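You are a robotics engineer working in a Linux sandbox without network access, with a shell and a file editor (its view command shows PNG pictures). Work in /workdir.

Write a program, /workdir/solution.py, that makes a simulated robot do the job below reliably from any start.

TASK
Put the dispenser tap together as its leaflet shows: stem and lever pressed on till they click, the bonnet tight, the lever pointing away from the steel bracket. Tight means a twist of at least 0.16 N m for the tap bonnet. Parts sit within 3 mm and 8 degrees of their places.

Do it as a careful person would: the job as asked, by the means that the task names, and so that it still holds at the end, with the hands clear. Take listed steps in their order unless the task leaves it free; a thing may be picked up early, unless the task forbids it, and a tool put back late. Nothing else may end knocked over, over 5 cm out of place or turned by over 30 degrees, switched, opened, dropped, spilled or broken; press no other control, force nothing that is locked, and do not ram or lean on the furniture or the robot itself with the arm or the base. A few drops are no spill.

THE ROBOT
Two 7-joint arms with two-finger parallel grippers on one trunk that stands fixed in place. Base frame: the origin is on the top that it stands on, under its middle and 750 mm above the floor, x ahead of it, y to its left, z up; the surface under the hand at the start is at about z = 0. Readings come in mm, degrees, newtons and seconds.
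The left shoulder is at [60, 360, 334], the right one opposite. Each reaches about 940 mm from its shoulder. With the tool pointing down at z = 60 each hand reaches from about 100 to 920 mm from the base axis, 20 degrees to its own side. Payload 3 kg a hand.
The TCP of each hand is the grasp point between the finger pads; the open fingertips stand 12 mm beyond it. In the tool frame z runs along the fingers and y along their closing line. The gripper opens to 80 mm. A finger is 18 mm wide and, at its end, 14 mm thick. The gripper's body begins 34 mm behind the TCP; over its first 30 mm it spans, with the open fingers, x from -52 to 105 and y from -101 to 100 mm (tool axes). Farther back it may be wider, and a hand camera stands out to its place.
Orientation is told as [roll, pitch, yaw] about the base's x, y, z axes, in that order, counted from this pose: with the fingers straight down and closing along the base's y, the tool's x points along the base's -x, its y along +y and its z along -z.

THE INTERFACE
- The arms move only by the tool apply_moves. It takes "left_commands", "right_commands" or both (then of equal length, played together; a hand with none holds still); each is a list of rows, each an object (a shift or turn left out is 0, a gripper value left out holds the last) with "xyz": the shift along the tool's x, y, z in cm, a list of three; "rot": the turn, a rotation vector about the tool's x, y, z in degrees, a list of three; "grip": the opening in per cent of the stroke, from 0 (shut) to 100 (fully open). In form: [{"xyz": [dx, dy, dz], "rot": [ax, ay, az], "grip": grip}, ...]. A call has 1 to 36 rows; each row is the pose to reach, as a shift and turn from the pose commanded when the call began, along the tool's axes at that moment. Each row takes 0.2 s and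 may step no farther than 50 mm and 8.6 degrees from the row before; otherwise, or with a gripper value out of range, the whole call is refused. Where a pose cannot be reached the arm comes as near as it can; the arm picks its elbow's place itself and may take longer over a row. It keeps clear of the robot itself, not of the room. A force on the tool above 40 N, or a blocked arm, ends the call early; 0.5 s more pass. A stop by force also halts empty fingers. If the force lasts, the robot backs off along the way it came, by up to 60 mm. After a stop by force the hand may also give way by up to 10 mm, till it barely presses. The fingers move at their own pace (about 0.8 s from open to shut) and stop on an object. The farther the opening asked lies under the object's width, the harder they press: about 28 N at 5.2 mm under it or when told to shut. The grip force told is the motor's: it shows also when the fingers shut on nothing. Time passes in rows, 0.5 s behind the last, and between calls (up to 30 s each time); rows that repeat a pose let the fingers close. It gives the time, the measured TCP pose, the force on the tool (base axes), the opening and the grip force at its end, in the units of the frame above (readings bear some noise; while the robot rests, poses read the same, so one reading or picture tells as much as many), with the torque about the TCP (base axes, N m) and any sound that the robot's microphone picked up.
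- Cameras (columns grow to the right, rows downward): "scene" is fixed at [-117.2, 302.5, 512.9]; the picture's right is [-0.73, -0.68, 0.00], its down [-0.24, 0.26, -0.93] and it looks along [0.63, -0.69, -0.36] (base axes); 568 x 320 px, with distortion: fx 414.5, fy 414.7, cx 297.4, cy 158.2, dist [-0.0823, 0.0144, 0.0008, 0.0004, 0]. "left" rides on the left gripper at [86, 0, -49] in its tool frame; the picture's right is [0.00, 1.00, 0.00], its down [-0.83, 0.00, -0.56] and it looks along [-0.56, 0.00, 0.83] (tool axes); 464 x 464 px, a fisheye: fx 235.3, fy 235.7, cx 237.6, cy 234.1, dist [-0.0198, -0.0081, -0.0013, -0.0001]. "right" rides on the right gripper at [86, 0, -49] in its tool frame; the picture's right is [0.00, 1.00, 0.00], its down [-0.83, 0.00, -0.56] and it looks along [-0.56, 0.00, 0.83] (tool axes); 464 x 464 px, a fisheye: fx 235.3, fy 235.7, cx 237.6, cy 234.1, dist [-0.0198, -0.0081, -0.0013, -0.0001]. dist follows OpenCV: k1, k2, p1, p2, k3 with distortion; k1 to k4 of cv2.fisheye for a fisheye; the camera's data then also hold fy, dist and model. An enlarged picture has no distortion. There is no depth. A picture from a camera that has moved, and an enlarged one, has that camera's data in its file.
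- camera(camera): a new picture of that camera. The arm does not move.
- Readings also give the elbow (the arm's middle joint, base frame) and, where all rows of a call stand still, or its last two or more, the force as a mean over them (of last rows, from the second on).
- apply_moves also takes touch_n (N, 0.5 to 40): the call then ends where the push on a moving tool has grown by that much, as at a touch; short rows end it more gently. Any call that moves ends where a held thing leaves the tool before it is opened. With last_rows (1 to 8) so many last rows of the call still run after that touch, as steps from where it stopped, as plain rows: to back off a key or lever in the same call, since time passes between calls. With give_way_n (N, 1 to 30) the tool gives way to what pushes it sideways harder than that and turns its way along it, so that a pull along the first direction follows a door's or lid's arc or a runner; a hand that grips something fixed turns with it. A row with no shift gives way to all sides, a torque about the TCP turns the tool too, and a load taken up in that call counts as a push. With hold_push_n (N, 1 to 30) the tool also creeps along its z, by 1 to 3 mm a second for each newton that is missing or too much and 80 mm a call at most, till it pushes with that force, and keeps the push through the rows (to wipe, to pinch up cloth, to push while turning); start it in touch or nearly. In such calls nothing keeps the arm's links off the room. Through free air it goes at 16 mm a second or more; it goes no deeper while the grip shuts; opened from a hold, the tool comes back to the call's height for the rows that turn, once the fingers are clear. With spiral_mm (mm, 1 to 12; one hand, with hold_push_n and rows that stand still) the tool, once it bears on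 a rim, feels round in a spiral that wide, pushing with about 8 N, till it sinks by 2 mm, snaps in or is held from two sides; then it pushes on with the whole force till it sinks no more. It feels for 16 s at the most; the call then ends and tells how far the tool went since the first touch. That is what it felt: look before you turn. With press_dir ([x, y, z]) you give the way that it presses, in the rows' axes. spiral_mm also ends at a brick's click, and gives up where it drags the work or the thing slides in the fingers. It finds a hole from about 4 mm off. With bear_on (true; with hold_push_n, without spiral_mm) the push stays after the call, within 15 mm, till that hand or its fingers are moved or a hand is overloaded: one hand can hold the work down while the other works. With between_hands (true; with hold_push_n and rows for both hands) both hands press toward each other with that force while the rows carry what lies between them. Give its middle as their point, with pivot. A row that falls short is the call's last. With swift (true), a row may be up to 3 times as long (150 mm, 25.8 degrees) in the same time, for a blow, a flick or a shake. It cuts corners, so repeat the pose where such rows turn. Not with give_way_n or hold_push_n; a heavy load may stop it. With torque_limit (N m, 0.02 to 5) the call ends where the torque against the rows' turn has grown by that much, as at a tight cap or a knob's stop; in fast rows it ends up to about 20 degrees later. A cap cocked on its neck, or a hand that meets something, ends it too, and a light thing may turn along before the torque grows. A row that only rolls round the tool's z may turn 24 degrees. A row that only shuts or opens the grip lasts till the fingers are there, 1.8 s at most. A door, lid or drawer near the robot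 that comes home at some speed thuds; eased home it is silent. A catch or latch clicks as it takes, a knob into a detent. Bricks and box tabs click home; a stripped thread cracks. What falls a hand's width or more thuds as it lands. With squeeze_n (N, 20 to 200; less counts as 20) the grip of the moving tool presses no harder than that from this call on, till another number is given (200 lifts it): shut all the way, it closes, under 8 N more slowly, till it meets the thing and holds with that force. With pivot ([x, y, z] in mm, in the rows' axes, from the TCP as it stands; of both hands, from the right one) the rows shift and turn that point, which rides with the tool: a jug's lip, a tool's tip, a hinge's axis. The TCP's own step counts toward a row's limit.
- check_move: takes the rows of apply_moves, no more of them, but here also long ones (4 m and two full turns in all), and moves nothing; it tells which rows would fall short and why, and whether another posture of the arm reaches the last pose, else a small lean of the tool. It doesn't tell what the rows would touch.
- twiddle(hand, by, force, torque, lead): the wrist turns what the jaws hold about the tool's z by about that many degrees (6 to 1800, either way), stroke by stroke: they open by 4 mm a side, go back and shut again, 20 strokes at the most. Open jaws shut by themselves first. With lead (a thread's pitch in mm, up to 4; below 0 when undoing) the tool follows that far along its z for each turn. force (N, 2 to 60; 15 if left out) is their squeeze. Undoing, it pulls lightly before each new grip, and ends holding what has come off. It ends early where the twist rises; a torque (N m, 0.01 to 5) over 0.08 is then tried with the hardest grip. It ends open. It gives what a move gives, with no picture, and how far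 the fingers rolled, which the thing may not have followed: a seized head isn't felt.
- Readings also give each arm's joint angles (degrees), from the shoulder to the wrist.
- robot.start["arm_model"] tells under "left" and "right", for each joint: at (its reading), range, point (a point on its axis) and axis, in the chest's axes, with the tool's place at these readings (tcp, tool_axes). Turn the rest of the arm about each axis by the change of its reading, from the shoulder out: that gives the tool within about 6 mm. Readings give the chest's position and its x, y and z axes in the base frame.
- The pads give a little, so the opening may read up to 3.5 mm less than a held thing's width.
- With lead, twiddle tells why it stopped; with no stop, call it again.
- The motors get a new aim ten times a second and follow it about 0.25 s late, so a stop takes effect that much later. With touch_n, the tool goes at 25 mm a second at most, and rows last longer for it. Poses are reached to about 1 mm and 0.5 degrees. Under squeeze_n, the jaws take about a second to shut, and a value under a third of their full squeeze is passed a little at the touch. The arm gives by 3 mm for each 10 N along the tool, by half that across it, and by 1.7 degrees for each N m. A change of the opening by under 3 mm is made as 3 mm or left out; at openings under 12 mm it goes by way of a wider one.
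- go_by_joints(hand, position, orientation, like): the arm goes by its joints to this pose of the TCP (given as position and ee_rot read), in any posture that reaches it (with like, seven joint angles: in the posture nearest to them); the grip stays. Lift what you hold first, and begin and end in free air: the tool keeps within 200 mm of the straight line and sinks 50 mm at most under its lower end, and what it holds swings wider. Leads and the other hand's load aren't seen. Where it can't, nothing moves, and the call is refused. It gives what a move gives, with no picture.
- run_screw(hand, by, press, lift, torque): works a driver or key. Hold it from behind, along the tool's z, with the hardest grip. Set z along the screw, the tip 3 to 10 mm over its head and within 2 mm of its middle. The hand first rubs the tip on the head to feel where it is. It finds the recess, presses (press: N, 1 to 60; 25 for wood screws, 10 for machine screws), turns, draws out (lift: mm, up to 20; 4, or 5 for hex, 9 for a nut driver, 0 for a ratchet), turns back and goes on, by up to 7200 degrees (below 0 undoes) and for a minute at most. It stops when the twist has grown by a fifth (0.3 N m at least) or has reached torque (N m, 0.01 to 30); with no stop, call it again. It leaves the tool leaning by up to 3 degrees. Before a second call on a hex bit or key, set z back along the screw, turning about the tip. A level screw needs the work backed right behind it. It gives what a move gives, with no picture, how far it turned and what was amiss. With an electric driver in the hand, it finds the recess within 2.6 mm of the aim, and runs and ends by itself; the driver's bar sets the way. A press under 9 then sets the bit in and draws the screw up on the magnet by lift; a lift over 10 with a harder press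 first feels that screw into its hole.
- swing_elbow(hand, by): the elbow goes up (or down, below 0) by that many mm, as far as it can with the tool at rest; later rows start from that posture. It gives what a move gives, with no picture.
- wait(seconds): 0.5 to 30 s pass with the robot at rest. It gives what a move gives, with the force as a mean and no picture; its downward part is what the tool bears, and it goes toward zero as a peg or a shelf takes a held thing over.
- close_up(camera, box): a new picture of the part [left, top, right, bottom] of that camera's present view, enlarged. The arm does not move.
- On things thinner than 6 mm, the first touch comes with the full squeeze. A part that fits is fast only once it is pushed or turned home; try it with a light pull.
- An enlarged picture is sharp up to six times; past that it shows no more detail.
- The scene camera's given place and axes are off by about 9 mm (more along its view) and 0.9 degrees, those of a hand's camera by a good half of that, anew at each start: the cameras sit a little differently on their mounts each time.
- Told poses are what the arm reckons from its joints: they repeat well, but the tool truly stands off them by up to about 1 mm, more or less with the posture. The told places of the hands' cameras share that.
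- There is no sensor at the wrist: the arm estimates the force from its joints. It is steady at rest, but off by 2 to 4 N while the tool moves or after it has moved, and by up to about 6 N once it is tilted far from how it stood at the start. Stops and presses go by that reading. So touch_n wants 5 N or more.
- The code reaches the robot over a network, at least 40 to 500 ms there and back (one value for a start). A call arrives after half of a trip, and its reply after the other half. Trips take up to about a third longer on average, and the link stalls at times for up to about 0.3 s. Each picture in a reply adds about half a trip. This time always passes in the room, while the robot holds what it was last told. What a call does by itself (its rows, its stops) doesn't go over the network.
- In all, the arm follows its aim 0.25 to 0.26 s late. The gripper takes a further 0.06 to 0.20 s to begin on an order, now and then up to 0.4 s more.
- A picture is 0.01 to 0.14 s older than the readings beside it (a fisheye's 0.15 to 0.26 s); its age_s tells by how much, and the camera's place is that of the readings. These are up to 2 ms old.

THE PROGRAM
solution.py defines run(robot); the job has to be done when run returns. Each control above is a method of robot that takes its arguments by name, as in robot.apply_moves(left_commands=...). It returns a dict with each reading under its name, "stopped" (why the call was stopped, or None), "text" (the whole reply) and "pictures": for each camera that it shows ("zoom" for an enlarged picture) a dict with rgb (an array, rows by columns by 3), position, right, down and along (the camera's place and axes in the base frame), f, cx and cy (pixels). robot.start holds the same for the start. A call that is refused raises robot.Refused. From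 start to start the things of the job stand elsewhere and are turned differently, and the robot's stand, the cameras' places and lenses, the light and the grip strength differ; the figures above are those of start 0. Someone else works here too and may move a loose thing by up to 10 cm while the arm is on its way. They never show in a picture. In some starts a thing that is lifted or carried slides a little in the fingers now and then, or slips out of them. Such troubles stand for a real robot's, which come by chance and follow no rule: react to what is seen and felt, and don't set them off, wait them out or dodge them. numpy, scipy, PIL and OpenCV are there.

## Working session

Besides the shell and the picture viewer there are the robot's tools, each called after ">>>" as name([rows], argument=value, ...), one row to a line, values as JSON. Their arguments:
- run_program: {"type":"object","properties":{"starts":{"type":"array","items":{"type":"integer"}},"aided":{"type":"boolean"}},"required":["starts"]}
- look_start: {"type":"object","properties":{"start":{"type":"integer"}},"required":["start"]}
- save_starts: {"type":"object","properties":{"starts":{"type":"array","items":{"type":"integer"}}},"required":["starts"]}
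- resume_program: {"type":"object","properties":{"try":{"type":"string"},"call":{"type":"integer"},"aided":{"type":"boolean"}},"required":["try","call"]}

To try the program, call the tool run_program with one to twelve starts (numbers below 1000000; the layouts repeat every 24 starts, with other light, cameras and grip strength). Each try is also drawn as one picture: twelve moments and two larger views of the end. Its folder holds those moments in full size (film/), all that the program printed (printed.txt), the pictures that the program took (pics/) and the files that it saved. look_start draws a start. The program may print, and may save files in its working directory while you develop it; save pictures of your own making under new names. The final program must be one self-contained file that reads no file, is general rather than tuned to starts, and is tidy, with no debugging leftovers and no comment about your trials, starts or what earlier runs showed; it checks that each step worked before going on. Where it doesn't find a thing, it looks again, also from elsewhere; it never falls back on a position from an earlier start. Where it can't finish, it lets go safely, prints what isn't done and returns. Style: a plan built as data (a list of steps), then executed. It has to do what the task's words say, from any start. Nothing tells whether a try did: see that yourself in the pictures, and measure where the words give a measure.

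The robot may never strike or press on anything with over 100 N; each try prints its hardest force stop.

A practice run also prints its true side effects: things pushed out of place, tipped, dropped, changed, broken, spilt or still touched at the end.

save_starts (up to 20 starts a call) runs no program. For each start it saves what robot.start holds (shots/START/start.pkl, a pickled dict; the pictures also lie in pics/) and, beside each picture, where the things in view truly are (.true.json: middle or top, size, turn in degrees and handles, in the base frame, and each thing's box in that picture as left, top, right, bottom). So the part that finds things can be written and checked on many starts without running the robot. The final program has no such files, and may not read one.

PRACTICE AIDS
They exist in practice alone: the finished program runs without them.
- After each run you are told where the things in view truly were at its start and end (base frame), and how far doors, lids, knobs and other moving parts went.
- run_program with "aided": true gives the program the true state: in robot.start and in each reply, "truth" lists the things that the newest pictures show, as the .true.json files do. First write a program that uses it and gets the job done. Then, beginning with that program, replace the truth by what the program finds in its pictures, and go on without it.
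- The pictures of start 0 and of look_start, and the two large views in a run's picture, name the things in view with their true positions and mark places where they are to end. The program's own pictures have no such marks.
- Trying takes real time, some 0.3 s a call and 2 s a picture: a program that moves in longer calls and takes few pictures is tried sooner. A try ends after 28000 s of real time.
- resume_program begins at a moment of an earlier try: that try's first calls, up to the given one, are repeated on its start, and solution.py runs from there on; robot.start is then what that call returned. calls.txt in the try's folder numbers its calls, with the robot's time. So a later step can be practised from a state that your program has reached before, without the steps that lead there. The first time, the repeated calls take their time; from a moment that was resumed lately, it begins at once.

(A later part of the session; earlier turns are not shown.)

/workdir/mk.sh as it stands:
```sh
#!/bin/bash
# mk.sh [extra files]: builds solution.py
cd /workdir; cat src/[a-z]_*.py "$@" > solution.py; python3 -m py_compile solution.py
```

```bash
cd /workdir && grep -E "STEP|INJECT|TOUCHCORR|SUNK|While|STOP|held (stem|lever)|CRASH" runs/044_start134/log.txt | cut -c1-190 | sed 's/  */ /g'
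```

```text
STEP put the stem into the seal cup call 0 cpu 1
 o2 held stem mid [ 247.4 -437.8 5.8] tilt 98.7 az 26 yaw 27.5 sup 0.70 point [-6.1 0.1 10.3] moved [-6.3 0.1 1.3] [ 0. -0.3 -0. ] TRUE [249.0, -437.0, 6.0] tilt 98
 o3 held stem mid [ 338.4 -215. 109.9] tilt 0.1 az -92 yaw -75.3 sup 0.86 point [-6.1 0.1 10.3] moved [ 0. -0. 0.] [ 0. -0. -0.] TRUE [339.0, -216.0, 112.0] tilt 1
INJECT [ 0.4 -2.4 4.9]
 o4 held stem mid [ 338.2 -214.6 99.3] tilt 2.1 az -79 yaw -75.2 sup 0.73 point [-1.4 -0.1 7.6] moved [-0.3 -0. -0.3] [ 0. 2.1 -0.1] TRUE [338.0, -213.0, 96.0] tilt 1
SUNK push 6.6 held at [ 338.1 -215.2 61.5]
SUNK push 9.0 held at [ 338.3 -215.2 60.1]
STEP press the stem till it clicks call 53 cpu 6
STEP put the spring over the stem call 53 cpu 6
SUNK push -1.1 held at [ 339.2 -214.5 72.3]
STEP put the bonnet on the body call 99 cpu 13
#148 t383 ap 2 [ 338.7 -213.3 82.2] [119,23,-79,159,34,38,-39] F [ 0.8 -0.7 1.5] 0.03 op 35.4 28 STOP stopped in row 2 : the force on the tool passed its limit at 40 N (the 
SUNK push 1.6 held at [ 337.5 -214.5 67.8]
STEP screw the bonnet tight call 155 cpu 25
#180 t441 ap 10 tor=0.2 [ 338.6 -214.7 81. ] [-15,25,53,144,134,-28,-31] F [0.6 0.1 1.2] 0.07 op 34.8 28 STOP stopped in row 4 : the torque grew by the amount asked; the commanded 
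#217 t502 ap 10 tor=0.2 [ 338.5 -213.9 78.8] [-5,22,41,142,145,-25,-1] F [-0.2 -0.1 -0.3] 0.02 op 35.1 28 STOP stopped in row 7 : the torque grew by the amount asked; the commanded 
#257 t553 ap 10 tor=0.2 [ 338.6 -214.5 78.1] [-14,25,52,144,134,-28,-29] F [ 0.9 -1.2 1.2] 0.17 op 34.8 28 STOP stopped in row 5 : the torque grew by the amount asked; the commanded 
#277 t576 ap 10 tor=0.2 [ 339.1 -215.1 78.6] [-19,27,58,145,128,-30,-51] F [-0.1 -0.1 0.3] -0.07 op 35.1 28 STOP stopped in row 2 : the torque grew by the amount asked; the commanded 
STEP put the lever on the stem, pointing away from the bracket call 300 cpu 26
 o21 held lever mid [ 438.7 -466.2 8. ] tilt 19.9 az 106 yaw 106.7 sup 0.76 point [-1.2 -0. 9.2] moved [-1.8 -0. -3.2] [ 0.8 0. -1.3] TRUE [438.0, -467.0, 6.0] tilt 20
 o22 held lever mid [ 322.9 -214.1 125.1] tilt 0.5 az -157 yaw -179.9 sup 0.84 point [-1.2 -0.2 9.3] moved [-0.1 -0.1 0.1] [ 0.1 0.3 -0.2] TRUE [322.0, -215.0, 124.0] tilt 0
INJECT [-4.1 -0.9 -5.6]
 o23 held lever mid [ 323.7 -214.2 117.9] tilt 1.9 az 24 yaw 179.4 sup 0.57 point [-5. 0.1 11.4] moved [ 1.9 0. -2. ] [-0.5 -1.8 0.6] TRUE [326.0, -214.0, 119.0] tilt 0
SUNK push 7.8 held at [ 338. -215.5 91.5]
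TOUCHCORR True [3.2 0.7 4.5]
 o24 held lever mid [ 323.8 -214.3 115.3] tilt 0.5 az 33 yaw 179.6 sup 0.82 point [-2.4 -0.1 10. ] moved [-0. 0.1 -0. ] [ 0. -0.5 0.1] TRUE [324.0, -214.0, 115.0] tilt 0
SUNK push 5.3 held at [ 338.7 -215.2 85.3]
SUNK push 7.2 held at [ 338.6 -214.6 84.1]
STEP press the lever till it clicks call 360 cpu 34
STEP take the hand away call 360 cpu 34
```

```bash
cd /workdir && sed -n '/STEP put the bonnet/,/STEP screw/p' runs/044_start134/log.txt | tail -34 | cut -c1-260 | sed 's/  */ /g'; grep -l "passed its limit" runs/03[89]*/log.txt runs/04*/log.txt | while read f; do echo $f; grep "passed its limit" $f | cut -c1-140| sed 's/  */ /g'; done
```

```text
 tap [ 337.5 -214.3 0.4] by [-0.8 0.6 0.1] sight [ 0.3 0.4 -0.9]
#127 t360 ap 3 tou=7 [ 338.8 -213.7 114.7] F [ 0.3 -1.2 -0.8] 0.15 op 35.4 28 
#128 t361 ap 2 tou=7 [ 338.3 -212.9 112.1] F [-0.2 -1.2 -0.1] 0.17 op 35.4 28 
#129 t362 ap 2 [ 338.2 -212.8 110.8] F [ 0.4 -0.8 0.5] 0.25 op 35.4 28 
#130 t363 ap 2 [ 338.6 -212.7 109. ] F [-0.7 -0.7 -0.3] 0.25 op 35.4 28 
#131 t364 ap 2 [ 338.6 -212.6 107.3] F [-0.2 -0.7 0.4] 0.21 op 35.4 28 
#132 t365 ap 2 [ 339.3 -213.2 106.5] F [ 0.6 -0.7 0.8] 0.18 op 35.4 28 
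#133 t366 ap 2 [ 338.6 -212.7 104.6] F [ 0.8 -0.8 1.3] 0.06 op 35.4 28 
#134 t367 ap 2 [ 338.7 -212.4 103.5] F [ 0.8 -0.6 1.7] 0.07 op 35.4 27 
#135 t368 ap 2 [ 339. -213.2 101.7] F [ 0.5 -0.8 1.6] 0.17 op 35.4 28 
#136 t370 ap 2 [ 338.7 -213.1 100.8] F [ 0.7 -0.9 2.1] 0.19 op 35.4 28 
#137 t371 ap 2 [ 338.9 -213.2 98.7] F [-0.5 -0.5 1.6] 0.35 op 35.4 28 
#138 t372 ap 2 [ 338.9 -213.1 97.5] F [-0.8 -0.4 1.8] 0.39 op 35.4 28 
#139 t373 ap 2 [ 338.8 -212.9 95.8] F [-0.4 -0.9 1. ] 0.05 op 35.4 28 
#140 t374 ap 2 [ 338.7 -213.1 94.7] F [-0.7 -2.2 0.4] 0.09 op 35.4 28 
#141 t375 ap 2 [ 338.6 -212.9 93. ] F [-0.4 -2.1 0.5] 0.09 op 35.4 28 
#142 t376 ap 2 [ 338.6 -213.1 91.7] F [ 0. -1.5 0.9] 0.03 op 35.4 28 
#143 t377 ap 2 [ 338.6 -213.1 89.8] F [ 0.3 -1.2 0. ] 0.17 op 35.4 28 
#144 t378 ap 2 [ 338.6 -213.4 88.8] F [-0.4 -0.6 0.7] 0.29 op 35.4 28 
#145 t380 ap 2 [ 339.2 -212.9 87.2] F [0.4 0. 1.1] 0.3 op 35.4 28 
#146 t381 ap 2 [ 339. -212.8 86.1] F [ 0.7 -0.6 1.3] 0.18 op 35.4 28 
#147 t382 ap 2 [ 339.1 -212.8 84.1] F [ 0.1 -0.3 -0.1] 0.2 op 35.4 28 
#148 t383 ap 2 [ 338.7 -213.3 82.2] [119,23,-79,159,34,38,-39] F [ 0.8 -0.7 1.5] 0.03 op 35.4 28 STOP stopped in row 2 : the force on the tool passed its limit at 40 N (the 
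SUNK push 1.6 held at [ 337.5 -214.5 67.8]
#149 t384 ap 2 [ 338.7 -213.3 82.2] F [ 0.9 -0.4 1.1] 0.07 op 35.4 28 
LET_GO call 149
#150 t385 ap 2 [ 338.7 -213.3 82.1] F [0.7 0.1 1. ] 0.04 op 46.3 0 
#151 t388 ap 10 [ 338.4 -213.3 131.1] F [ 0.7 -0.3 -2. ] -0.02 op 46.3 0 
#152 t390 ap 2 [ 338.5 -213.3 131.1] F [ 0.6 -0.3 -2.1] 0.01 op 60.3 0 
#153 t391 go [ 335.4 -216.3 133.5] [138,35,-101,160,44,54,-34] F [0. 1.4 1.2] 0.05 op 60.3 0 dev 1 
#154 t392 ap 2 [ 335.4 -216.3 133.5] F [-0.1 1.6 1.1] 0.03 op 60.3 0 
 tap [ 337.6 -214. 0.4] by [-0.5 0.8 0.1] sight [ 0.4 0.3 -0.9]
 o17 INTAP bonnet [ 0. -0.2 67.7] tilt 0.5 yaw 179.4 sup 0.89 TRUE [338.0, -215.0, 78.0] tilt 0
STEP screw the bonnet tight call 155 cpu 25
runs/038_start92/log.txt
#81 t109 ap 2 [ 446.8 -152.4 26. ] [-22,33,42,140,-50,29,40] F [-0.2 2.5 5.9] 0.21 op 12.7 24 STOP stopped in row 2 : the force on the
runs/044_start134/log.txt
#148 t383 ap 2 [ 338.7 -213.3 82.2] [119,23,-79,159,34,38,-39] F [ 0.8 -0.7 1.5] 0.03 op 35.4 28 STOP stopped in row 2 : the force on t
```

```bash
cd /workdir && cat src/a_core.py src/c_vision.py src/h_eye.py
```

```text
"""Assembles the dispenser tap: seal cup, stem, spring, bonnet, lever.

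Lengths are mm, angles degrees, poses 4x4 matrices in the robot's base frame.
"""
import functools
import itertools

import cv2
import numpy as np
from scipy import ndimage
from scipy.spatial import ConvexHull
from scipy.spatial.transform import Rotation

X, Y, Z = np.eye(3)


class Failed(Exception):
    """A step did not work out."""


def first(items):
    return items[0]


def last(items):
    return items[-1]


# ---------------------------------------------------------------- geometry

def unit(v):
    v = np.asarray(v, float)
    return v / np.maximum(np.linalg.norm(v, axis=-1, keepdims=True), 1e-12)


def turn(vector):
    return Rotation.from_rotvec(np.asarray(vector, float), degrees=True).as_matrix()


def turn_of(matrix):
    return Rotation.from_matrix(matrix).as_rotvec(degrees=True)


def pose(place=(0, 0, 0), axes=np.eye(3)):
    out = np.eye(4)
    out[:3, :3], out[:3, 3] = axes, place
    return out


def inverse(frame):
    return pose(-frame[:3, :3].T @ frame[:3, 3], frame[:3, :3].T)


def carry(frame, points):
    return np.asarray(points, float) @ frame[:3, :3].T + frame[:3, 3]


def carry_each(frames, points):
    return points @ frames[:, :3, :3].transpose(0, 2, 1) + frames[:, None, :3, 3]


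def shifted(frame, by):
    return pose(frame[:3, 3] + by, frame[:3, :3])


def nudged(frame, step):
    """The pose shifted by step[:3] and turned by step[3:] about its own origin (outer axes)."""
    return pose(frame[:3, 3] + step[:3], turn(step[3:]) @ frame[:3, :3])


def pivoted(frame, point, axes):
    """The pose turned about a point."""
    return pose(point, axes) @ shifted(frame, -np.asarray(point))


def spun(frame, degrees):
    """The pose turned about its own z."""
    return frame @ pose(axes=turn(degrees * Z))


def difference(start, goal):
    """The step by which one pose is nudged into the other."""
    return np.r_[goal[:3, 3] - start[:3, 3], turn_of(goal[:3, :3] @ start[:3, :3].T)]


def angle(a, b):
    return float(np.degrees(np.arccos(np.clip(unit(a) @ unit(b), -1, 1))))


def swing(a, b):
    """The smallest turn that takes direction a to direction b."""
    axis = np.cross(a, b)
    if np.linalg.norm(axis) < 1e-9:
        axis = np.cross(a, X if abs(unit(a)[0]) < 0.9 else Y)
    return turn(unit(axis) * angle(a, b))


def heading(yaw):
    return np.array([np.cos(np.radians(yaw)), np.sin(np.radians(yaw)), 0.0])


def yaw_of(v):
    return float(np.degrees(np.arctan2(v[1], v[0])))


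def wrap(degrees):
    return (degrees + 180) % 360 - 180


def box(xs, ys, zs):
    return np.array(list(itertools.product(xs, ys, zs)), float)


def lathe(*profile, sides=40):
    """Points of a round body about z, from (radius, height) pairs."""
    a = np.arange(sides) * 2 * np.pi / sides
    return np.vstack([np.c_[r * np.cos(a), r * np.sin(a), np.full(sides, z)] for r, z in profile])


def skin(spacing, *clouds):
    """Points spread over the faces of convex solids."""
    points = []
    for cloud in clouds:
        for a, b, c in cloud[ConvexHull(cloud).simplices]:
            count = int(3 * max(np.linalg.norm(e) for e in (b - a, c - b, a - c)) / spacing) + 1
            u, v = np.array([(i, j) for i in range(count + 1) for j in range(count + 1 - i)]).T / count
            points.append(a + np.outer(u, b - a) + np.outer(v, c - a))
    corners = np.vstack(clouds)
    points = np.vstack(points)
    return np.vstack([corners, points[np.unique((points / spacing).round(), axis=0, return_index=True)[1]]])


class Shape:
    """A union of convex solids, each given by points, with samples along its edges; the last few show only close up."""

    def __init__(self, *clouds, spacing=None, fine=0):
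        self.clouds, self.coarse = [np.asarray(c, float) for c in clouds], len(clouds) - fine
        self.points = np.vstack(self.clouds)
        hulls = [ConvexHull(c) for c in self.clouds]
        self.planes = [np.unique(h.equations.round(4) + 0.0, axis=0) for h in hulls]
        if spacing:
            self._sample_edges(hulls, spacing)

    def _sample_edges(self, hulls, spacing):
        rows = []
        for index, hull in enumerate(hulls):
            for face, neighbours in enumerate(hull.neighbors):
                for k, other in enumerate(neighbours):
                    n1, n2 = hull.equations[face, :3], hull.equations[other, :3]
                    if other < face or n1 @ n2 > 0.99999:
                        continue
                    a, b = hull.points[np.delete(hull.simplices[face], k)]
                    length = np.linalg.norm(b - a)
                    count = int(np.ceil(length / spacing))
                    rows += [[*(a + (b - a) * (i + 0.5) / count), *((b - a) / length), *n1, *n2,
                              length / count, index] for i in range(count)]
        rows = np.array(rows)
        self.at, self.along, self.n1, self.n2 = (rows[:, i:i + 3] for i in (0, 3, 6, 9))
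        self.length, self.owner = rows[:, 12], rows[:, 13]
        self.sharp = (self.n1 * self.n2).sum(1) < 0.88

    def distance(self, points):
        """A lower bound on each point's distance from the shape; below zero inside."""
        return np.min([(points @ p[:, :3].T + p[:, 3]).max(-1) for p in self.planes], axis=0)

    def hides(self, eye, points, owner=None):
        """Which of the points cannot be seen from the eye."""
        hidden = np.zeros(len(points), bool)
        for index, p in enumerate(self.planes):
            start = p[:, :3] @ eye + p[:, 3] + 0.02
            slope = (points - eye) @ p[:, :3].T
            t = -start / np.where(abs(slope) < 1e-9, 1e-9, slope)
            enter = np.where(slope < 0, t, 0).max(1)
            leave = np.where(slope >= 0, t, 1).min(1)
            cut = enter < np.minimum(leave, 1)
            hidden |= cut if owner is None else cut & (owner != index)
        return hidden

    def seen(self, view, frame):
        """Points, directions and lengths of the edges that the view should show of it at that pose."""
        eye = carry(inverse(frame), view.eye)
        front1, front2 = ((normals * (eye - self.at)).sum(1) > 0 for normals in (self.n1, self.n2))
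        large = (self.owner < self.coarse) | (view.scale(frame[:3, 3]) > 4)
        shown = np.flatnonzero(((front1 != front2) | (self.sharp & front1)) & large)
        shown = shown[~self.hides(eye, self.at[shown], self.owner[shown])]
        shown = shown[view.shows(carry(frame, self.at[shown]))]
        return self.at[shown], self.along[shown], self.length[shown]


# ---------------------------------------------------------------- fitting shapes to pictures

# The hand camera's nominal pose in the tool's frame: x right, y down, z along the view.
MOUNT = pose((86, 0, -49), Rotation.from_matrix([[0, -0.82645, -0.563], [1, 0, 0], [0, -0.563, 0.82645]]).as_matrix())


class View:
    """A picture of the hand's camera, with the pose of the tool and the opening of its fingers."""

    def __init__(self, picture, tool, opening, mount):
        self.picture, self.rgb, self.tool, self.opening = picture, picture["rgb"], tool, opening
        self.f, self.centre = picture["f"], np.array([picture["cx"], picture["cy"]])
        self.fisheye = picture["dist"] if picture.get("model") == "fisheye" else None
        self.blockers = [(hand_shape(opening), tool)]
        self.set_mount(mount)

    def slopes(self):
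        """How fast each colour changes along rows and along columns, in hundredths of a level to the pixel."""
        smooth = cv2.GaussianBlur(self.rgb.astype(np.float32), (0, 0), 1.2)
        return [(cv2.Sobel(smooth, cv2.CV_32F, *d) * 100 / 8).round().astype(np.int16) for d in ((1, 0), (0, 1))]

    def grain(self):
        lit = cv2.GaussianBlur(self.rgb, (0, 0), 1.2).max(2) > 3
        return max(float(np.percentile(np.linalg.norm(self.slopes[0][lit], axis=1), 40)), 15)

    def set_mount(self, mount):
        self.camera = self.tool @ mount
        self.eye = self.camera[:3, 3]

    def project(self, points):
        v = (np.asarray(points, float) - self.eye) @ self.camera[:3, :3]
        if self.fisheye is None:
            return self.centre + self.f * v[..., :2] / np.maximum(v[..., 2:], 1e-3)
        t = np.arctan2(np.linalg.norm(v[..., :2], axis=-1, keepdims=True), v[..., 2:])
        t = t * (1 + sum(k * t ** (2 * i + 2) for i, k in enumerate(self.fisheye)))
        return self.centre + self.f * t * unit(v[..., :2])

    def frames(self, points, border=4):
        pixels = self.project(points)
        inside = ((pixels > border) & (pixels < np.array(self.rgb.shape[1::-1]) - 1 - border)).all(-1)
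        return inside & ((points - self.eye) @ self.camera[:3, 2] > 0.48 * np.linalg.norm(points - self.eye, axis=-1))

    def shows(self, points):
        shown = self.frames(points)
        for shape, frame in self.blockers:
            back = inverse(frame)
            shown[shown] = ~shape.hides(carry(back, self.eye), carry(back, points[shown]))
        return shown

    def scale(self, point):
        """Pixels to the millimetre at that point."""
        return self.f / np.linalg.norm(point - self.eye)

    def trace(self, points, along):
        """Pixels and unit normals of edges that pass through the points."""
        pixels = self.project(points)
        step = (self.project(points + 0.1 * along) - pixels) * 10
        return pixels, unit(step) @ np.array([[0.0, 1], [-1, 0]]), np.linalg.norm(step, axis=-1)

    def edge_strength(self, pixels, normals, offsets, strict):
        """How strongly an edge shows across each normal at each offset, in grains; slanted ones count less."""
        tangents = normals @ np.array([[0.0, 1], [-1, 0]])
        line = pixels[:, None] + offsets[:, None] * normals[:, None]
        gx, gy = (sum(sample(slope, line + k * tangents[:, None]) for k in (-2.5, 0, 2.5)) / 3
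                  for slope in self.slopes)
        across, lengthwise = (np.linalg.norm(gx * d[:, :1, None] + gy * d[:, 1:, None], axis=-1) / self.grain
                              for d in (normals, tangents))
        return np.maximum(across - lengthwise - strict * np.maximum(lengthwise - 1, 0), 0)

    def nearest_edges(self, pixels, normals, reach, scale):
        """The offset of the likeliest edge within reach along each normal, and how clear it is (0 to 1)."""
        reach = max(reach * scale, 2)
        offsets = np.arange(-np.ceil(reach) - 1, np.ceil(reach) + 1.5)
        strength = self.edge_strength(pixels, normals, offsets, np.clip(scale / 3 - 1, 0, 2))
        before, here, after = strength[:, :-2], strength[:, 1:-1], strength[:, 2:]
        clear = clearness(here) * (here >= np.maximum(before, after))
        rank = clear * here ** 0.25 * np.exp(-0.5 * (offsets[1:-1] / reach) ** 2)
        best = np.arange(len(pixels)), rank.argmax(1)
        bend = np.maximum(2 * here[best] - before[best] - after[best], 1e-6)
        fraction = np.clip((after[best] - before[best]) / (2 * bend), -0.5, 0.5)
        return offsets[1:-1][best[1]] + fraction, clear[best]


def sample(image, pixels):
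    pixels = np.ascontiguousarray(pixels, np.float32)
    return cv2.remap(image, pixels, None, cv2.INTER_LINEAR, borderMode=cv2.BORDER_REPLICATE)


def clearness(strength):
    return np.clip((strength - 0.8) / 2.2, 0, 1)


def adjust(sightings, frames, stiffness, reaches, anchors):
    """Moves poses till the edges of models lie on those in pictures; gives them and the share that fits.

    A sighting is a view, a model and a function that gives the model's pose from the poses sought.
    stiffness holds the poses to their anchors. reaches are the distances searched in turn.
    """
    def stepped(step):
        return [nudged(frame, part) for frame, part in zip(frames, step.reshape(-1, 6))]

    support, count = 0.0, 6 * len(frames)
    for reach in reaches:
        trials = [stepped(0.01 * e) for e in np.eye(count)]
        slopes, gaps, weights, widths, total, fitting = [], [], [], [], 1e-9, 0.0
        for view, model, place in sightings:
            frame = place(*frames)
            own, along, length = model.seen(view, frame)
            if len(own) < 4:
                continue
            points = carry(frame, own)
            scale = view.scale(points.mean(0))
            pixels, normals, stretch = view.trace(points, along @ frame[:3, :3].T)
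            offset, clear = view.nearest_edges(pixels, normals, reach, scale)
            pull = ((view.project(points + 0.1 * np.eye(3)[:, None]) - pixels) * normals).sum(2).T * 10 / scale
            length = length * stretch / scale
            slopes.append(np.stack([((carry(place(*t), own) - points) * pull).sum(1) * 100 for t in trials], 1))
            gaps.append(offset / scale)
            weights.append(length * clear * min(scale, 3.5) ** 2 / 25)
            widths.append(np.full(len(points), max(0.4 * reach, 0.8 / scale)))
            total += length.sum()
            fitting += (length * clear * (abs(offset) < max(1.2, 0.3 * scale))).sum()
        support = fitting / max(total, 30 * len(sightings))
        if not slopes:
            break
        slopes, gaps, weights, widths = map(np.concatenate, (slopes, gaps, weights, widths))
        drift = np.concatenate([difference(anchor, frame) for anchor, frame in zip(anchors, frames)])
        step, damping = np.zeros(count), np.diag(np.resize([0.1] * 3 + [0.005] * 3, count))
        for _ in range(4):
            trust = 4 * weights / (1 + ((gaps - slopes @ step) / widths) ** 2)
            step = np.linalg.solve((slopes.T * trust) @ slopes + stiffness + damping,
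                                   slopes.T @ (trust * gaps) - stiffness @ drift)
        frames = stepped(step)
    return frames, support


def fit(model, views, frame, stiffness, reaches, pivot=np.zeros(3)):
    """Fits one model's pose, held at a point of its own, to the views; gives it and the share that fits."""
    start, back = frame @ pose(pivot), pose(-pivot)
    sightings = [(view, model, lambda f: f @ back) for view in views]
    frames, support = adjust(sightings, [start], stiffness, reaches, [start])
    return frames[0] @ back, support


def springs(*spreads):
    """Stiffness that lets a pose stray by about so many mm (three) and degrees (three)."""
    return np.diag(1 / np.square(spreads))


def edge_cells(view, size):
    """For eight directions, whether an edge shows in or next to each cell of that many pixels."""
    gx, gy = view.slopes
    directions = np.arange(8, dtype=np.float32) * np.pi / 8
    slopes = [np.linalg.norm(gx * np.cos(a) + gy * np.sin(a), axis=2) for a in directions]
    width = int(size) | 1
    cells = []
    for k in range(8):
        found = clearness((slopes[k] - 1.5 * slopes[(k + 4) % 8]) / view.grain)
        found = cv2.dilate(cv2.blur(found, (3, 3)), np.ones((width, width), np.uint8))
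        found = cv2.resize(found, None, fx=1 / size, fy=1 / size, interpolation=cv2.INTER_AREA)
        cells.append(np.pad(0.5 * found + 0.5 * cv2.dilate(found, np.ones((3, 3), np.uint8)), 1))
    return np.array(cells)


def search(model, views, frames, shifts, step, keep):
    """Tries each pose at each shift against the views' edges; gives the few best poses."""
    centre = np.mean([f[:3, 3] for f in frames], axis=0) + shifts.mean(0)
    sizes = [max(step * v.scale(centre), 1.0) for v in views]
    maps = [edge_cells(v, s) for v, s in zip(views, sizes)]
    best = []
    for frame in frames:
        frame, score = shifted(frame, shifts.mean(0)), np.zeros(len(shifts))
        for view, size, cells in zip(views, sizes, maps):
            points, along, length = model.seen(view, frame)
            if len(points) < 4:
                continue
            pixels, normals, stretch = view.trace(carry(frame, points), along @ frame[:3, :3].T)
            length = np.cumsum(length * stretch) / view.scale(centre)
            some = np.searchsorted(length, (np.arange(90) + 0.5) * length[-1] / 90)
            direction = np.round(np.arctan2(normals[some, 1], normals[some, 0]) * 8 / np.pi).astype(int) % 8
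            moved = view.project(frame[:3, 3] + shifts - shifts.mean(0)) - view.project(frame[:3, 3])
            at = np.clip(((pixels[some] + moved[:, None] + 0.5) / size + 1).astype(int), 0, cells.shape[1] - 1)
            score += (cells[direction, at[..., 1], at[..., 0]].mean(1) - 0.45) * length[-1]
        best.append((score.max(), shifted(frame, shifts[score.argmax()] - shifts.mean(0))))
    return [frame for _, frame in sorted(best, key=lambda b: -b[0])[:keep]]


def grid(span, step, heights=(0,)):
    side = np.arange(-span, span + step / 2, step)
    return box(side, side, heights)


# ---------------------------------------------------------------- the hand's camera

class Pads:
    """The edges of the finger pads that the camera sees, as a model in the tool's frame."""

    LINES = np.array([((6.73, 2.04, 11.05), (7.2, 8.54, 10.84)), ((-8.82, 1.01, -5.55), (-8.71, 7.01, -5.75)),
                      ((8.89, 9.48, -5), (8.77, 9.49, 8)), ((7.51, 8.05, -6.11), (-7.5, 8.08, -6.11)),
                      ((-8.71, 0.06, -5.5), (-8.6, 0, -1.01))])

    def seen(self, view, frame):
        runs = (self.LINES[:, 1] - self.LINES[:, 0]).repeat(10, axis=0)
        points = np.linspace(self.LINES[:, 0], self.LINES[:, 1], 10, axis=1).reshape(-1, 3) + Y * view.opening / 2
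        points, runs = (np.vstack([a, a * (1, -1, 1)]) for a in (points, runs))
        shown = view.frames(carry(frame, points))
        return points[shown], unit(runs[shown]), np.linalg.norm(runs[shown], axis=1) / 9


def aimed(place, target, yaw):
    """The tool's pose that has the camera at the place, looking at the target, its picture's foot toward yaw."""
    along = unit(np.subtract(target, place))
    right = unit(np.cross(heading(yaw), along))
    return pose(place, np.c_[right, np.cross(along, right), along]) @ inverse(MOUNT)


class Eye:
    """Takes pictures with the right hand's camera and keeps the estimate of how it is mounted."""

    def __init__(self, robot, arm):
        self.robot, self.arm, self.mount = robot, arm, MOUNT
        self.lens = View(robot.start["pictures"]["right"], np.eye(4), 80, np.eye(4))

    def view(self, picture):
        axes = np.c_[picture["right"], picture["down"], picture["along"]] @ MOUNT[:3, :3].T
        tool = pose(self.arm.tool[:3, 3], Rotation.from_matrix(axes).as_matrix())
        return View(picture, tool, self.arm.opening, self.mount)

    def wide(self):
        return self.view(self.robot.camera(camera="right")["pictures"]["right"])

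    def patch(self, middle, half):
        """An enlarged picture of a square of sight lines, given by their slopes to the camera's axis."""
        corners = box(middle[0] + half * np.array([-1, 1]), middle[1] + half * np.array([-1, 1]), [1])
        u, v = self.lens.project(corners).T.reshape(2, 2, 2)
        edge = len(self.lens.rgb) - 1
        left, top = np.clip([u[0].max(), v[:, 0].max()], 0, edge - 24)
        right, bottom = np.clip([u[1].min(), v[:, 1].min()], [left + 24, top + 24], edge)
        reply = self.robot.close_up(camera="right", box=[int(round(a)) for a in (left, top, right, bottom)])
        return self.view(reply["pictures"]["zoom"])

    def close(self, points, border):
        """An enlarged picture of the points, with a border of so many mm."""
        points = carry(inverse(self.arm.tool @ self.mount), points)
        depth = np.maximum(points[:, 2:], 20)
        slopes = np.clip(points[:, :2] / depth, -1.3, 1.3)
        low, high = (slopes - border / depth).min(0), (slopes + border / depth).max(0)
        return self.patch((low + high) / 2, max((high - low).max() / 2, 0.17))

    def place_by_pads(self, views):
        """Finds where the camera sits from pictures of the fingers; gives the share of their edges that fits."""
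        local = [View(view.picture, np.eye(4), view.opening, MOUNT) for view in views]
        sight = unit(-MOUNT[:3, 3])
        sideways = grid(9, 0.9) @ np.array([Y, np.cross(sight, Y), sight])
        found = search(Pads(), local, [pose(sight * d) for d in range(-21, 22, 2)], sideways, 0.9, 4)
        frame, support = max((fit(Pads(), local, f, springs(20, 20, 20, 0.01, 0.01, 0.01), [2, 1.2, 0.8, 0.5, 0.4])
                              for f in found), key=lambda result: result[1])
        self.mount = inverse(frame) @ MOUNT
        return support
```

```bash
cd /workdir && sed -n '1,242p;283,420p' src/i_survey.py
```

```text
# ---------------------------------------------------------------- surveying the table

# Where the camera stands, what it looks at, and how it is turned.
STATIONS = ((((290, -240, 400), (330, -340, 0), 25), ((270, -350, 400), (330, -440, 0), -20),
             ((450, -380, 400), (340, -400, 0), 0)),
            (((370, -170, 400), (330, -240, 0), 10), ((240, -300, 410), (340, -330, 0), 0),
             ((380, -375, 400), (330, -460, 0), -8)))
TILES, TILE_HALF = list(itertools.product((-0.62, 0, 0.62), (-0.35, 0.27))), 0.36
# Maps of the table have one cell to the millimetre, rows along x and columns along y.
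MAP_CORNER, MAP_SIZE = np.array([60, -820]), (600, 940)
COARSE_MAP = np.dstack(np.mgrid[:MAP_SIZE[0]:5, :MAP_SIZE[1]:5, :1][..., 0]) + np.r_[MAP_CORNER, 0.0]


def enlarged(coarse):
    """A map of every fifth cell, drawn out to all cells."""
    return cv2.warpAffine(coarse.astype(np.float32), 5 * np.eye(2, 3), MAP_SIZE[::-1], borderMode=cv2.BORDER_REPLICATE)


def cell_of(points):
    return np.round(np.asarray(points)[..., :2] - MAP_CORNER).astype(int)


class Station:
    """The pictures from one standpoint, and the map of the table that they give.

    colours are logarithms, zero for the table's middle tone.
    """

    def __init__(self, wide, tiles):
        self.wide, self.tiles = wide, tiles
        pixels = wide.project(COARSE_MAP)
        coarse = sample(wide.rgb, pixels) + 1.0
        total, weight = sample(wide.rgb, enlarged(pixels)).astype(np.float32) / 10, np.full(MAP_SIZE, 0.1, np.float32)
        for tile in tiles:
            pixels, inside = tile.project(COARSE_MAP), tile.frames(COARSE_MAP)
            if inside.sum() > 100:
                gain = np.median(coarse[inside] / (sample(tile.rgb, pixels)[inside] + 1.0), axis=0)
                pixels = enlarged(np.clip(pixels, -500, 1000))
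                share = np.clip(np.minimum(pixels, len(tile.rgb) - 1 - pixels).min(2), 0, 40)
                total += sample(tile.rgb, pixels) * share[..., None] * gain.astype(np.float32)
                weight += share
        shown = wide.shows(COARSE_MAP.reshape(-1, 3)).reshape(COARSE_MAP.shape[:2])
        self.shown = enlarged(ndimage.binary_erosion(shown, iterations=3, border_value=1)) > 0.99
        sharp = np.log(total / weight[..., None] + 8)
        self.colours = cv2.GaussianBlur(sharp, (0, 0), 1)
        self.texture = np.clip(abs((sharp - self.colours).mean(2)) / 0.06 - 0.3, 0, 1)
        self.colours -= np.median(self.colours[self.shown & (weight > 1)], axis=0)
        slope = np.linalg.norm([cv2.Sobel(self.colours, cv2.CV_32F, *d) / 8 for d in ((1, 0), (0, 1))], axis=(0, 3))
        self.edges = np.clip(slope / 0.04 - 0.5, 0, 1)
        self.open = self.shown.copy()

    def shadow(self, points, height=0.0):
        """Where the points show on the map of the level at that height."""
        eye = self.wide.eye
        return eye + (points - eye) * (eye[2] - height) / np.maximum(eye[2] - points[:, 2:], 30)

    def cover(self, clouds, frame, border):
        """The cells of the map that convex solids hide."""
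        mask = np.zeros(MAP_SIZE, np.uint8)
        for cloud in clouds:
            cells = cell_of(self.shadow(carry(frame, cloud)))[:, ::-1]
            cv2.fillConvexPoly(mask, cv2.convexHull(cells.astype(np.int32)), 1)
        return cv2.dilate(mask, cv2.getStructuringElement(cv2.MORPH_ELLIPSE, (2 * border + 1,) * 2)) > 0

    def block(self, clouds, frame, border):
        self.open &= ~self.cover(clouds, frame, border)

    def mute(self, model, frame):
        """Weakens a known thing's edges in the map."""
        mask = np.zeros(MAP_SIZE, np.uint8)
        for row, column in cell_of(self.shadow(carry(frame, model.seen(self.wide, frame)[0]))):
            cv2.circle(mask, (int(column), int(row)), 3, 1, -1)
        self.texture[mask > 0] *= 0.5

    def cue(self, part):
        """Where the map has the look of the part."""
        red, green, blue = np.moveaxis(self.colours, 2, 0)
        if part is CUP:
            return red - green > 0.4
        if part is LEVER:
            return blue - red > 0.6
        grey = abs(red - blue) < 0.3
        if part is STEM:
            around = cv2.morphologyEx(green, cv2.MORPH_CLOSE, np.ones((25, 25), np.uint8))
            return np.clip((around - green) / 0.4 - 0.5, 0, 1) * grey * cv2.blur(self.edges, (9, 9))
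        if part is BONNET:
            around = cv2.morphologyEx(blue, cv2.MORPH_OPEN, np.ones((51, 51), np.uint8))
            return np.clip((blue - around) / 0.3 - 0.5, 0, 1) * grey * (cv2.blur(self.edges, (15, 15)) > 0.1)
        return self.texture

    def tiles_of(self, points):
        return [tile for tile in self.tiles if tile.frames(points).any()]

    def best_tile(self, point):
        return min(self.tiles, key=lambda tile: abs(tile.project(point) - len(tile.rgb) / 2).max())


def blend(maps, masks):
    """The mean of one map from each station, over those that see a cell; what only one sees counts half."""
    return (np.array(maps) * masks).sum(0) / np.maximum(np.sum(masks, axis=0), 2)


def best_line(evidence, slopes, length):
    """The best stretch of that length nearly along the map's rows: mean evidence, middle cell, slope."""
    rows, columns = evidence.shape
    best = []
    for slope in slopes:
        shear = np.array([[1, 0, 0], [slope, 1, -slope * columns / 2]])
        sheared = cv2.warpAffine(evidence.astype(np.float32), shear, (columns, rows),
                                 flags=cv2.INTER_LINEAR | cv2.WARP_INVERSE_MAP)
        means = cv2.blur(sheared, (length, 1), borderType=cv2.BORDER_CONSTANT)
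        row, column = np.unravel_index(means.argmax(), means.shape)
        best.append((means.max(), np.array([row + slope * (column - columns / 2), column]), slope))
    return max(best, key=lambda line: line[0])


def find_wall(stations):
    """The pose of the wall on the right: origin on its foot, y into the room."""
    def dark_line(station):
        grey = cv2.GaussianBlur(station.colours.mean(2), (0, 0), sigmaX=1, sigmaY=4)
        return np.clip((np.roll(grey, 6, 1) + np.roll(grey, -6, 1) - 2 * grey) / 0.12, 0, 1)

    evidence = blend([dark_line(s) for s in stations], [s.shown for s in stations])
    past_the_arm = int(SHOULDER[1] - 100 - MAP_CORNER[1])
    strength, cell, slope = best_line(evidence[:, :past_the_arm].T, np.arange(-0.2, 0.2, 0.005), 400)
    if strength < 0.35:
        raise Failed("the wall's foot is not to be seen")
    return pose([*(cell[::-1] + MAP_CORNER), 0], turn(Z * np.degrees(np.arctan(slope))))


def find_leaflet(stations):
    """The pose of the leaflet that stands behind the work."""
    def brightening(station):
        grey = cv2.GaussianBlur(station.colours[..., 0], (0, 0), sigmaX=4, sigmaY=1)
        return np.clip((np.roll(grey, -2, 0) - np.maximum(np.roll(grey, 2, 0), np.roll(grey, 5, 0))) / 0.12, 0, 1)

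    evidence = blend([brightening(s) for s in stations], [s.shown for s in stations])
    evidence[:300] = 0
    strength, cell, slope = best_line(evidence, np.arange(-0.5, 0.5, 0.008), 420)
    if strength < 0.25:
        raise Failed("the leaflet's foot is not to be seen")
    frame = pose([*(cell + MAP_CORNER), 0], turn(-Z * np.degrees(np.arctan(slope))))
    views = [s.wide for s in stations]
    frame, = search(LEAFLET, views, [frame], np.outer(np.arange(-40, 41, 2), frame[:3, 1]), 2.5, 1)
    return fit(LEAFLET, views, frame, springs(2, 10, 0.1, 0.1, 0.1, 0.5), [6, 4, 3])[0]


def peaks(cue, count, apart, least):
    """Places on the table where a map is highest."""
    cue, found = cue.copy(), []
    while len(found) < count and cue.max() > least:
        cell = np.unravel_index(cue.argmax(), cue.shape)
        found.append(np.r_[cell + MAP_CORNER, 0.0])
        cv2.circle(cue, (int(cell[1]), int(cell[0])), apart, 0, -1)
    return found


def wood_patches(stations):
    """The corners of a rectangle round each wooden thing."""
    warm = [s.colours[..., :2].mean(2) - s.colours[..., 2] > 0.25 for s in stations]
    warmth = blend(warm, [s.shown for s in stations])
    wood = cv2.morphologyEx((warmth > 0.45).astype(np.uint8), cv2.MORPH_OPEN, np.ones((9, 9), np.uint8))
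    outlines = cv2.findContours(wood, cv2.RETR_EXTERNAL, cv2.CHAIN_APPROX_SIMPLE)[0]
    return [np.c_[cv2.boxPoints(cv2.minAreaRect(o))[:, ::-1] + MAP_CORNER, np.zeros(4)]
            for o in outlines if cv2.contourArea(o) > 2500]


def fit_board(stations, corners):
    """The pose of the parts board in a wooden patch, and the share of its edges that fits."""
    long = max(corners[1] - corners[0], corners[2] - corners[1], key=np.linalg.norm)
    views = [tile for s in stations for tile in s.tiles_of(np.vstack([corners, corners.mean(0)]))]
    guesses = [pose(corners.mean(0), turn(Z * (yaw_of(long) + by))) for by in (-6, 0, 6)]
    stiffness = springs(9, 9, 2, 0.5, 0.5, 5)
    frame, _ = fit(BOARD, views, search(BOARD, views, guesses, grid(24, 3), 3, 1)[0], stiffness, [6, 4, 2])
    return max((fit(BOARD, views, spun(frame, side), stiffness, [2, 1.5, 1]) for side in (0, 180)), key=last)


def calibrate(mount, tap, tap_views, pad_views):
    """Refines the camera's mount and the tap's pose together, from pictures of the tap and of the fingers."""
    def through(view, thing):
        return view.camera @ inverse(view.tool @ thing[0]) @ thing[1]

    sightings = [(v, TAP, lambda m, t, v=v: through(v, (m, t))) for v in tap_views]
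    sightings += [(v, Pads(), lambda m, t, v=v: through(v, (m, v.tool))) for v in pad_views]
    level_tap = pose(tap[:3, 3] * (1, 1, 0), turn(Z * yaw_of(tap[:3, 0])))
    stiffness = springs(9, 9, 9, 0.7, 0.7, 0.7, 9, 9, 0.3, 0.05, 0.05, 3)
    return adjust(sightings, [mount, tap], stiffness, [3, 2, 1.5, 1, 1, 0.7, 0.5], [mount, level_tap])[0]


def fit_part(part, views, guess, reach, tilt):
    """Fits a lying part, letting its slant change by about tilt degrees, and its height if there are several views."""
    stiffness = springs(9, 9, max(tilt / 3, 0.15) if len(views) > 1 else 0.1, tilt, tilt, 30)
    return fit(part.shape, views, guess, stiffness, [reach, 2, 1.3, 1, 0.7, 0.7], part.middle)


def or_leaning(part, views, frame, support, enough):
    """The fit of a part at rest or, where that is not good enough, that of a leaning one if it is clearly better."""
    if support > enough:
        return frame, support
    sight = unit(carry(frame, part.middle) - views[0].eye)
    starts = [shifted(frame, by * sight) for by in ((0,) if len(views) > 1 else (0, 2, -2, -4, -6))]
    fits = [fit_part(part, views, fit_part(part, views, start, 4, 30)[0], 2, 30) for start in starts]
    fits = [(f, s - part.doubt) for f, s in fits if carry(f, part.skin)[:, 2].min() > -2.5]
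    return max([(frame, support), *fits], key=last)


def locate_resting(part, views, place, levels, up):
    """The likeliest pose of a part that lies near the place with that side up, and how well it fits."""
    guesses = [frame for level in levels for frame in part.resting(up, range(0, 360, 12), (*place[:2], level))]
    guesses = search(part.shape, views, guesses, grid(15, 1.5), 1.5, 4)
    return or_leaning(part, views, *max((fit_part(part, views, g, 3, 0.2) for g in guesses), key=last), part.sure)


def locate_any(part, views, place, levels):
    """The same for a part that has fallen over or leans on something."""
    heights = np.arange(0, levels[-1] - levels[0] + 8, 3.5)
    slants = [np.eye(3)] if part.round else [turn(Z * roll) for roll in range(0, 360, 20)]
    guesses = [part.lying(turn(Z * yaw) @ turn(Y * tilt) @ slant, (*place[:2], levels[0]))
               for tilt in range(0, 181, 18) for slant in slants
               for yaw in np.linspace(0, 360, int(20 * np.sin(np.radians(tilt))) + 1, endpoint=False)]
    guesses = search(part.shape, views, guesses, grid(12.5, 2.5, heights), 2.5, 90)
    guesses = search(part.shape, views, guesses, grid(2.4, 1.2, (-2.4, -1.2, 0, 1.2, 2.4)), 1.2, 10)
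    frame, support = max((fit_part(part, views, g, 5, 15) for g in guesses), key=last)
    found = [locate_resting(part, views, place, levels, up) for up in part.rests]
    return max([found[0], (frame, support - part.doubt)] + [(f, s - part.doubt / 2) for f, s in found[1:]], key=last)


def locate_closely(part, view, frame, levels):
    """The pose of a lying part in a close picture; unless it fits very well as expected, other ways are tried."""
    middle = carry(frame, part.middle)
    guesses = [pivoted(frame, middle, turn(by * Z)) for by in (0, -8, 8, -16, 16)]
    guesses = [frame] + search(part.shape, [view], guesses, grid(8, 1), 1, 2)
    found, support = max((fit_part(part, [view], g, 2, 0.3) for g in guesses), key=last)
    if support > part.sure + 0.2:
        return found, support
    others = [locate_resting(part, [view], middle, levels, up) for up in part.rests]
    others = [(f, s) for f, s in others if s > max(support + 0.06, part.sure + 0.05)]
    return or_leaning(part, [view], *max([(found, support), *others], key=last), part.sure + 0.2)


def fit_in_tap(part, views, tap):
    """The pose of a part that should sit in the tap, or None if it does not show there.

    The cup's edges are dim in the bore, so it is known by its colour.
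    """
    if part is CUP and redness(views[-1], carry(shifted(tap, CUP.seat * Z), lathe((6.5, 20), (8.5, 20)))) < 0.25:
        return None
    heights = np.arange(part.seat - 1, part.landing + 1.1, 0.5)
    guess, = search(part.shape, views, [spun(tap, 180)], grid(part.play, 0.8, heights), 0.7, 1)
    tight, loose = springs(0.3, 0.3, 3, 1, 1, 10), springs(2, 2, 5, 9, 9, 20)
    straight, support = fit(part.shape, views, guess, tight, [1.5, 1, 0.7, 0.5, 0.5], part.middle)
    if support > 0.66:
        return straight
    middle = carry(guess, part.middle)
    starts = [pivoted(guess, middle, turn(by * heading(yaw))) for by in (0, 9, 18, 28) for yaw in range(0, 360, 45)]
    starts += [spun(guess, by) for by in range(10, 360, 10) if not part.round]
    starts = search(part.shape, views, starts, grid(4.5, 1.5, np.arange(0, part.brink - part.seat, 1.5)), 1.5, 4)
    fits = [fit(part.shape, views, start, loose, [2, 1.3, 1, 0.7, 0.5], part.middle) for start in starts]
    askew, askew_support = max(fits, key=last)
    if askew_support > max(0.63, support + 0.12):
        return askew
    return straight if support > (0.2 if part is CUP else 0.48) else None


class World:
    """What stands on the table: the obstacles, the poses of the loose parts and the heights of those in the tap."""

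    def __init__(self):
        self.tap, self.board, self.fixed, self.places, self.seated = None, None, [], {}, {}
        self.missed = {part: [] for part in PARTS}

    def read_room(self, stations):
        """Finds the wall and the leaflet, behind which all counts as wall too; gives the wooden patches before them."""
        wall, leaflet = find_wall(stations), find_leaflet(stations)
        self.fixed = [Solid([box((-400, 1400), (-1400, 900), (-200, 0))], margin=0.8),
                      Solid([box((-900, 900), (-300, 0), (0, 1500))], wall, 1.5),
                      Solid([LEAFLET_BULK], leaflet, 3), Solid([TRUNK]), Solid([FOOT]), Solid([LEFT_ARM]),
                      Solid([box((carry(leaflet, LEAFLET_BULK)[:, 0].max(), 1400), (-1400, 900), (0, 1500))])]
        for station in stations:
            station.block([LEAFLET_BULK], leaflet, 8)
            station.block([box((-900, 900), (-900, 0), [0])], wall, 5)
            station.block([lathe((90, 0), (75, 250)) + SHOULDER * (1, 1, 0), TRUNK], np.eye(4), 12)
        return wood_patches(stations)

    def find_tap(self, stations):
        """The pose of the tap's body on its bracket, and the pictures that show it."""
        woods = [np.vstack([corners, corners + 25 * Z]) for corners in self.read_room(stations)]
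        busy = blend([s.edges for s in stations], [s.open & ~s.cover(woods, np.eye(4), 10) for s in stations])
        busy = cv2.GaussianBlur(busy, (0, 0), 18)
        for place in peaks(busy, 4, 60, 0.02):
            views = [s.best_tile(place + 30 * Z) for s in stations]
            guesses = [pose(place, turn(Z * yaw)) for yaw in range(0, 360, 10)]
            guesses = search(TAP, views, guesses, grid(42, 3), 3, 3)
            fits = [fit(TAP, views, guess, springs(9, 9, 3, 0.3, 0.3, 9), [5, 3, 2, 1.5, 1]) for guess in guesses]
            frame, support = max(fits, key=last)
            if support > 0.3:
                return frame, [tile for s in stations for tile in s.tiles_of(carry(frame, TAP.points))]
        raise Failed("the tap's body is not to be seen")

    def read(self, stations):
        """Finds all that can have moved."""
        boards = [(None, 0.35)]
        for corners in self.read_room(stations):
            if corners[:, 1].min() < self.tap[1, 3] + 60:
                boards.append(fit_board(stations, corners))
                continue
            self.fixed.append(Solid(OTHER_KIT, pose(corners.min(0)), 5))
            for station in stations:
                station.block(OTHER_KIT, pose(corners.min(0)), 6)
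        self.board = max(boards, key=last)[0]
        if self.board is not None:
            self.fixed.append(Solid([BOARD.clouds[0], *PEGS], self.board, 0.8))
        self.read_parts(stations)

    def levels(self, place):
        """The heights that a part near that place may lie on."""
        if self.board is None:
            return [0.0]
        outside = (abs(carry(inverse(self.board), place)) - BOARD.points.max(0))[:2].max()
        return [level for level, possible in ((0.0, outside > -22), (BOARD_TOP, outside < 22)) if possible]

    def parts(self, but=None):
        frames = {**self.places, **{part: self.in_tap(height) for part, height in self.seated.items()}}
        return [(part, frame) for part, frame in frames.items() if part is not but]

    def blockers(self, but=None):
        things = [(TAP, self.tap), (NUT, self.tap), (BOARD, self.board)]
        things += [(part.shape, frame) for part, frame in self.parts(but)]
        return [(shape, frame) for shape, frame in things if frame is not None]

    def solids(self, but=None):
        tap = [] if self.tap is None else [Solid(TAP_BULK, self.tap, 1.5)]
        return self.fixed + tap + [Solid(part.bulk, frame, 1) for part, frame in self.parts(but)]

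    def in_tap(self, height):
        """A part's pose on the tap's axis; its x, the lever's paddle, points away from the bracket."""
        return spun(shifted(self.tap, height * Z), 180)

    def read_parts(self, stations):
        """Finds as many of the loose parts as it can, the most striking first."""
        self.places = {}
        for station in stations:
            station.block(TAP_BULK[:4], self.tap, 3)
            station.mute(TAP, self.tap)
            for part, frame in self.parts():
                station.block(part.bulk, frame, 4)
            if self.board is not None:
                station.mute(BOARD, self.board)
        for part in (LEVER, CUP, STEM, BONNET, SPRING):
            frame = None if part in self.seated else self.find(part, stations)
            if frame is not None:
                self.places[part] = frame
                for station in stations:
                    station.block(part.bulk, frame, 4)

    def find(self, part, stations):
        """The part's pose, or None. Places where a close look has missed it are tried last."""
        def misses(trial):
            return sum(np.linalg.norm((trial[1] - other)[:2]) < 20 for other in self.missed[part])

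        cue = blend([s.cue(part) for s in stations], [s.open for s in stations])
        cue = cv2.GaussianBlur(cue, (0, 0), part.radius / 2)
        eye = np.mean([s.wide.eye for s in stations], axis=0)
        places = [place + (eye - place) * (np.mean(self.levels(place)) + 9) / eye[2]
                  for place in peaks(cue, 4, int(part.radius) + 8, max(0.6 * cue.max(), 0.05))]
        for usual, place in sorted(itertools.product((True, False), places), key=misses):
            views = [s.best_tile(place) for s in stations]
            for view in views:
                view.blockers[1:] = self.blockers()
            frame, support = (locate_resting(part, views, place, self.levels(place), part.rests[0]) if usual
                              else locate_any(part, views, place, self.levels(place)))
            if support > part.sure - (0 if usual else 0.15):
                return frame
        return None
```

```bash
cd /workdir && ./mk.sh && wc -l solution.py && grep -nE "open\(['\"]|pickle|truth|import os|debug|TODO|start [0-9]" solution.py; python3 -m pyflakes solution.py 2>&1 | head; md5sum solution.py; cp solution.py final_a.py
```

```text
2200 solution.py
python3.13: No module named pyflakes
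e72d951471a8c24c6597b078af7685c3  solution.py
```

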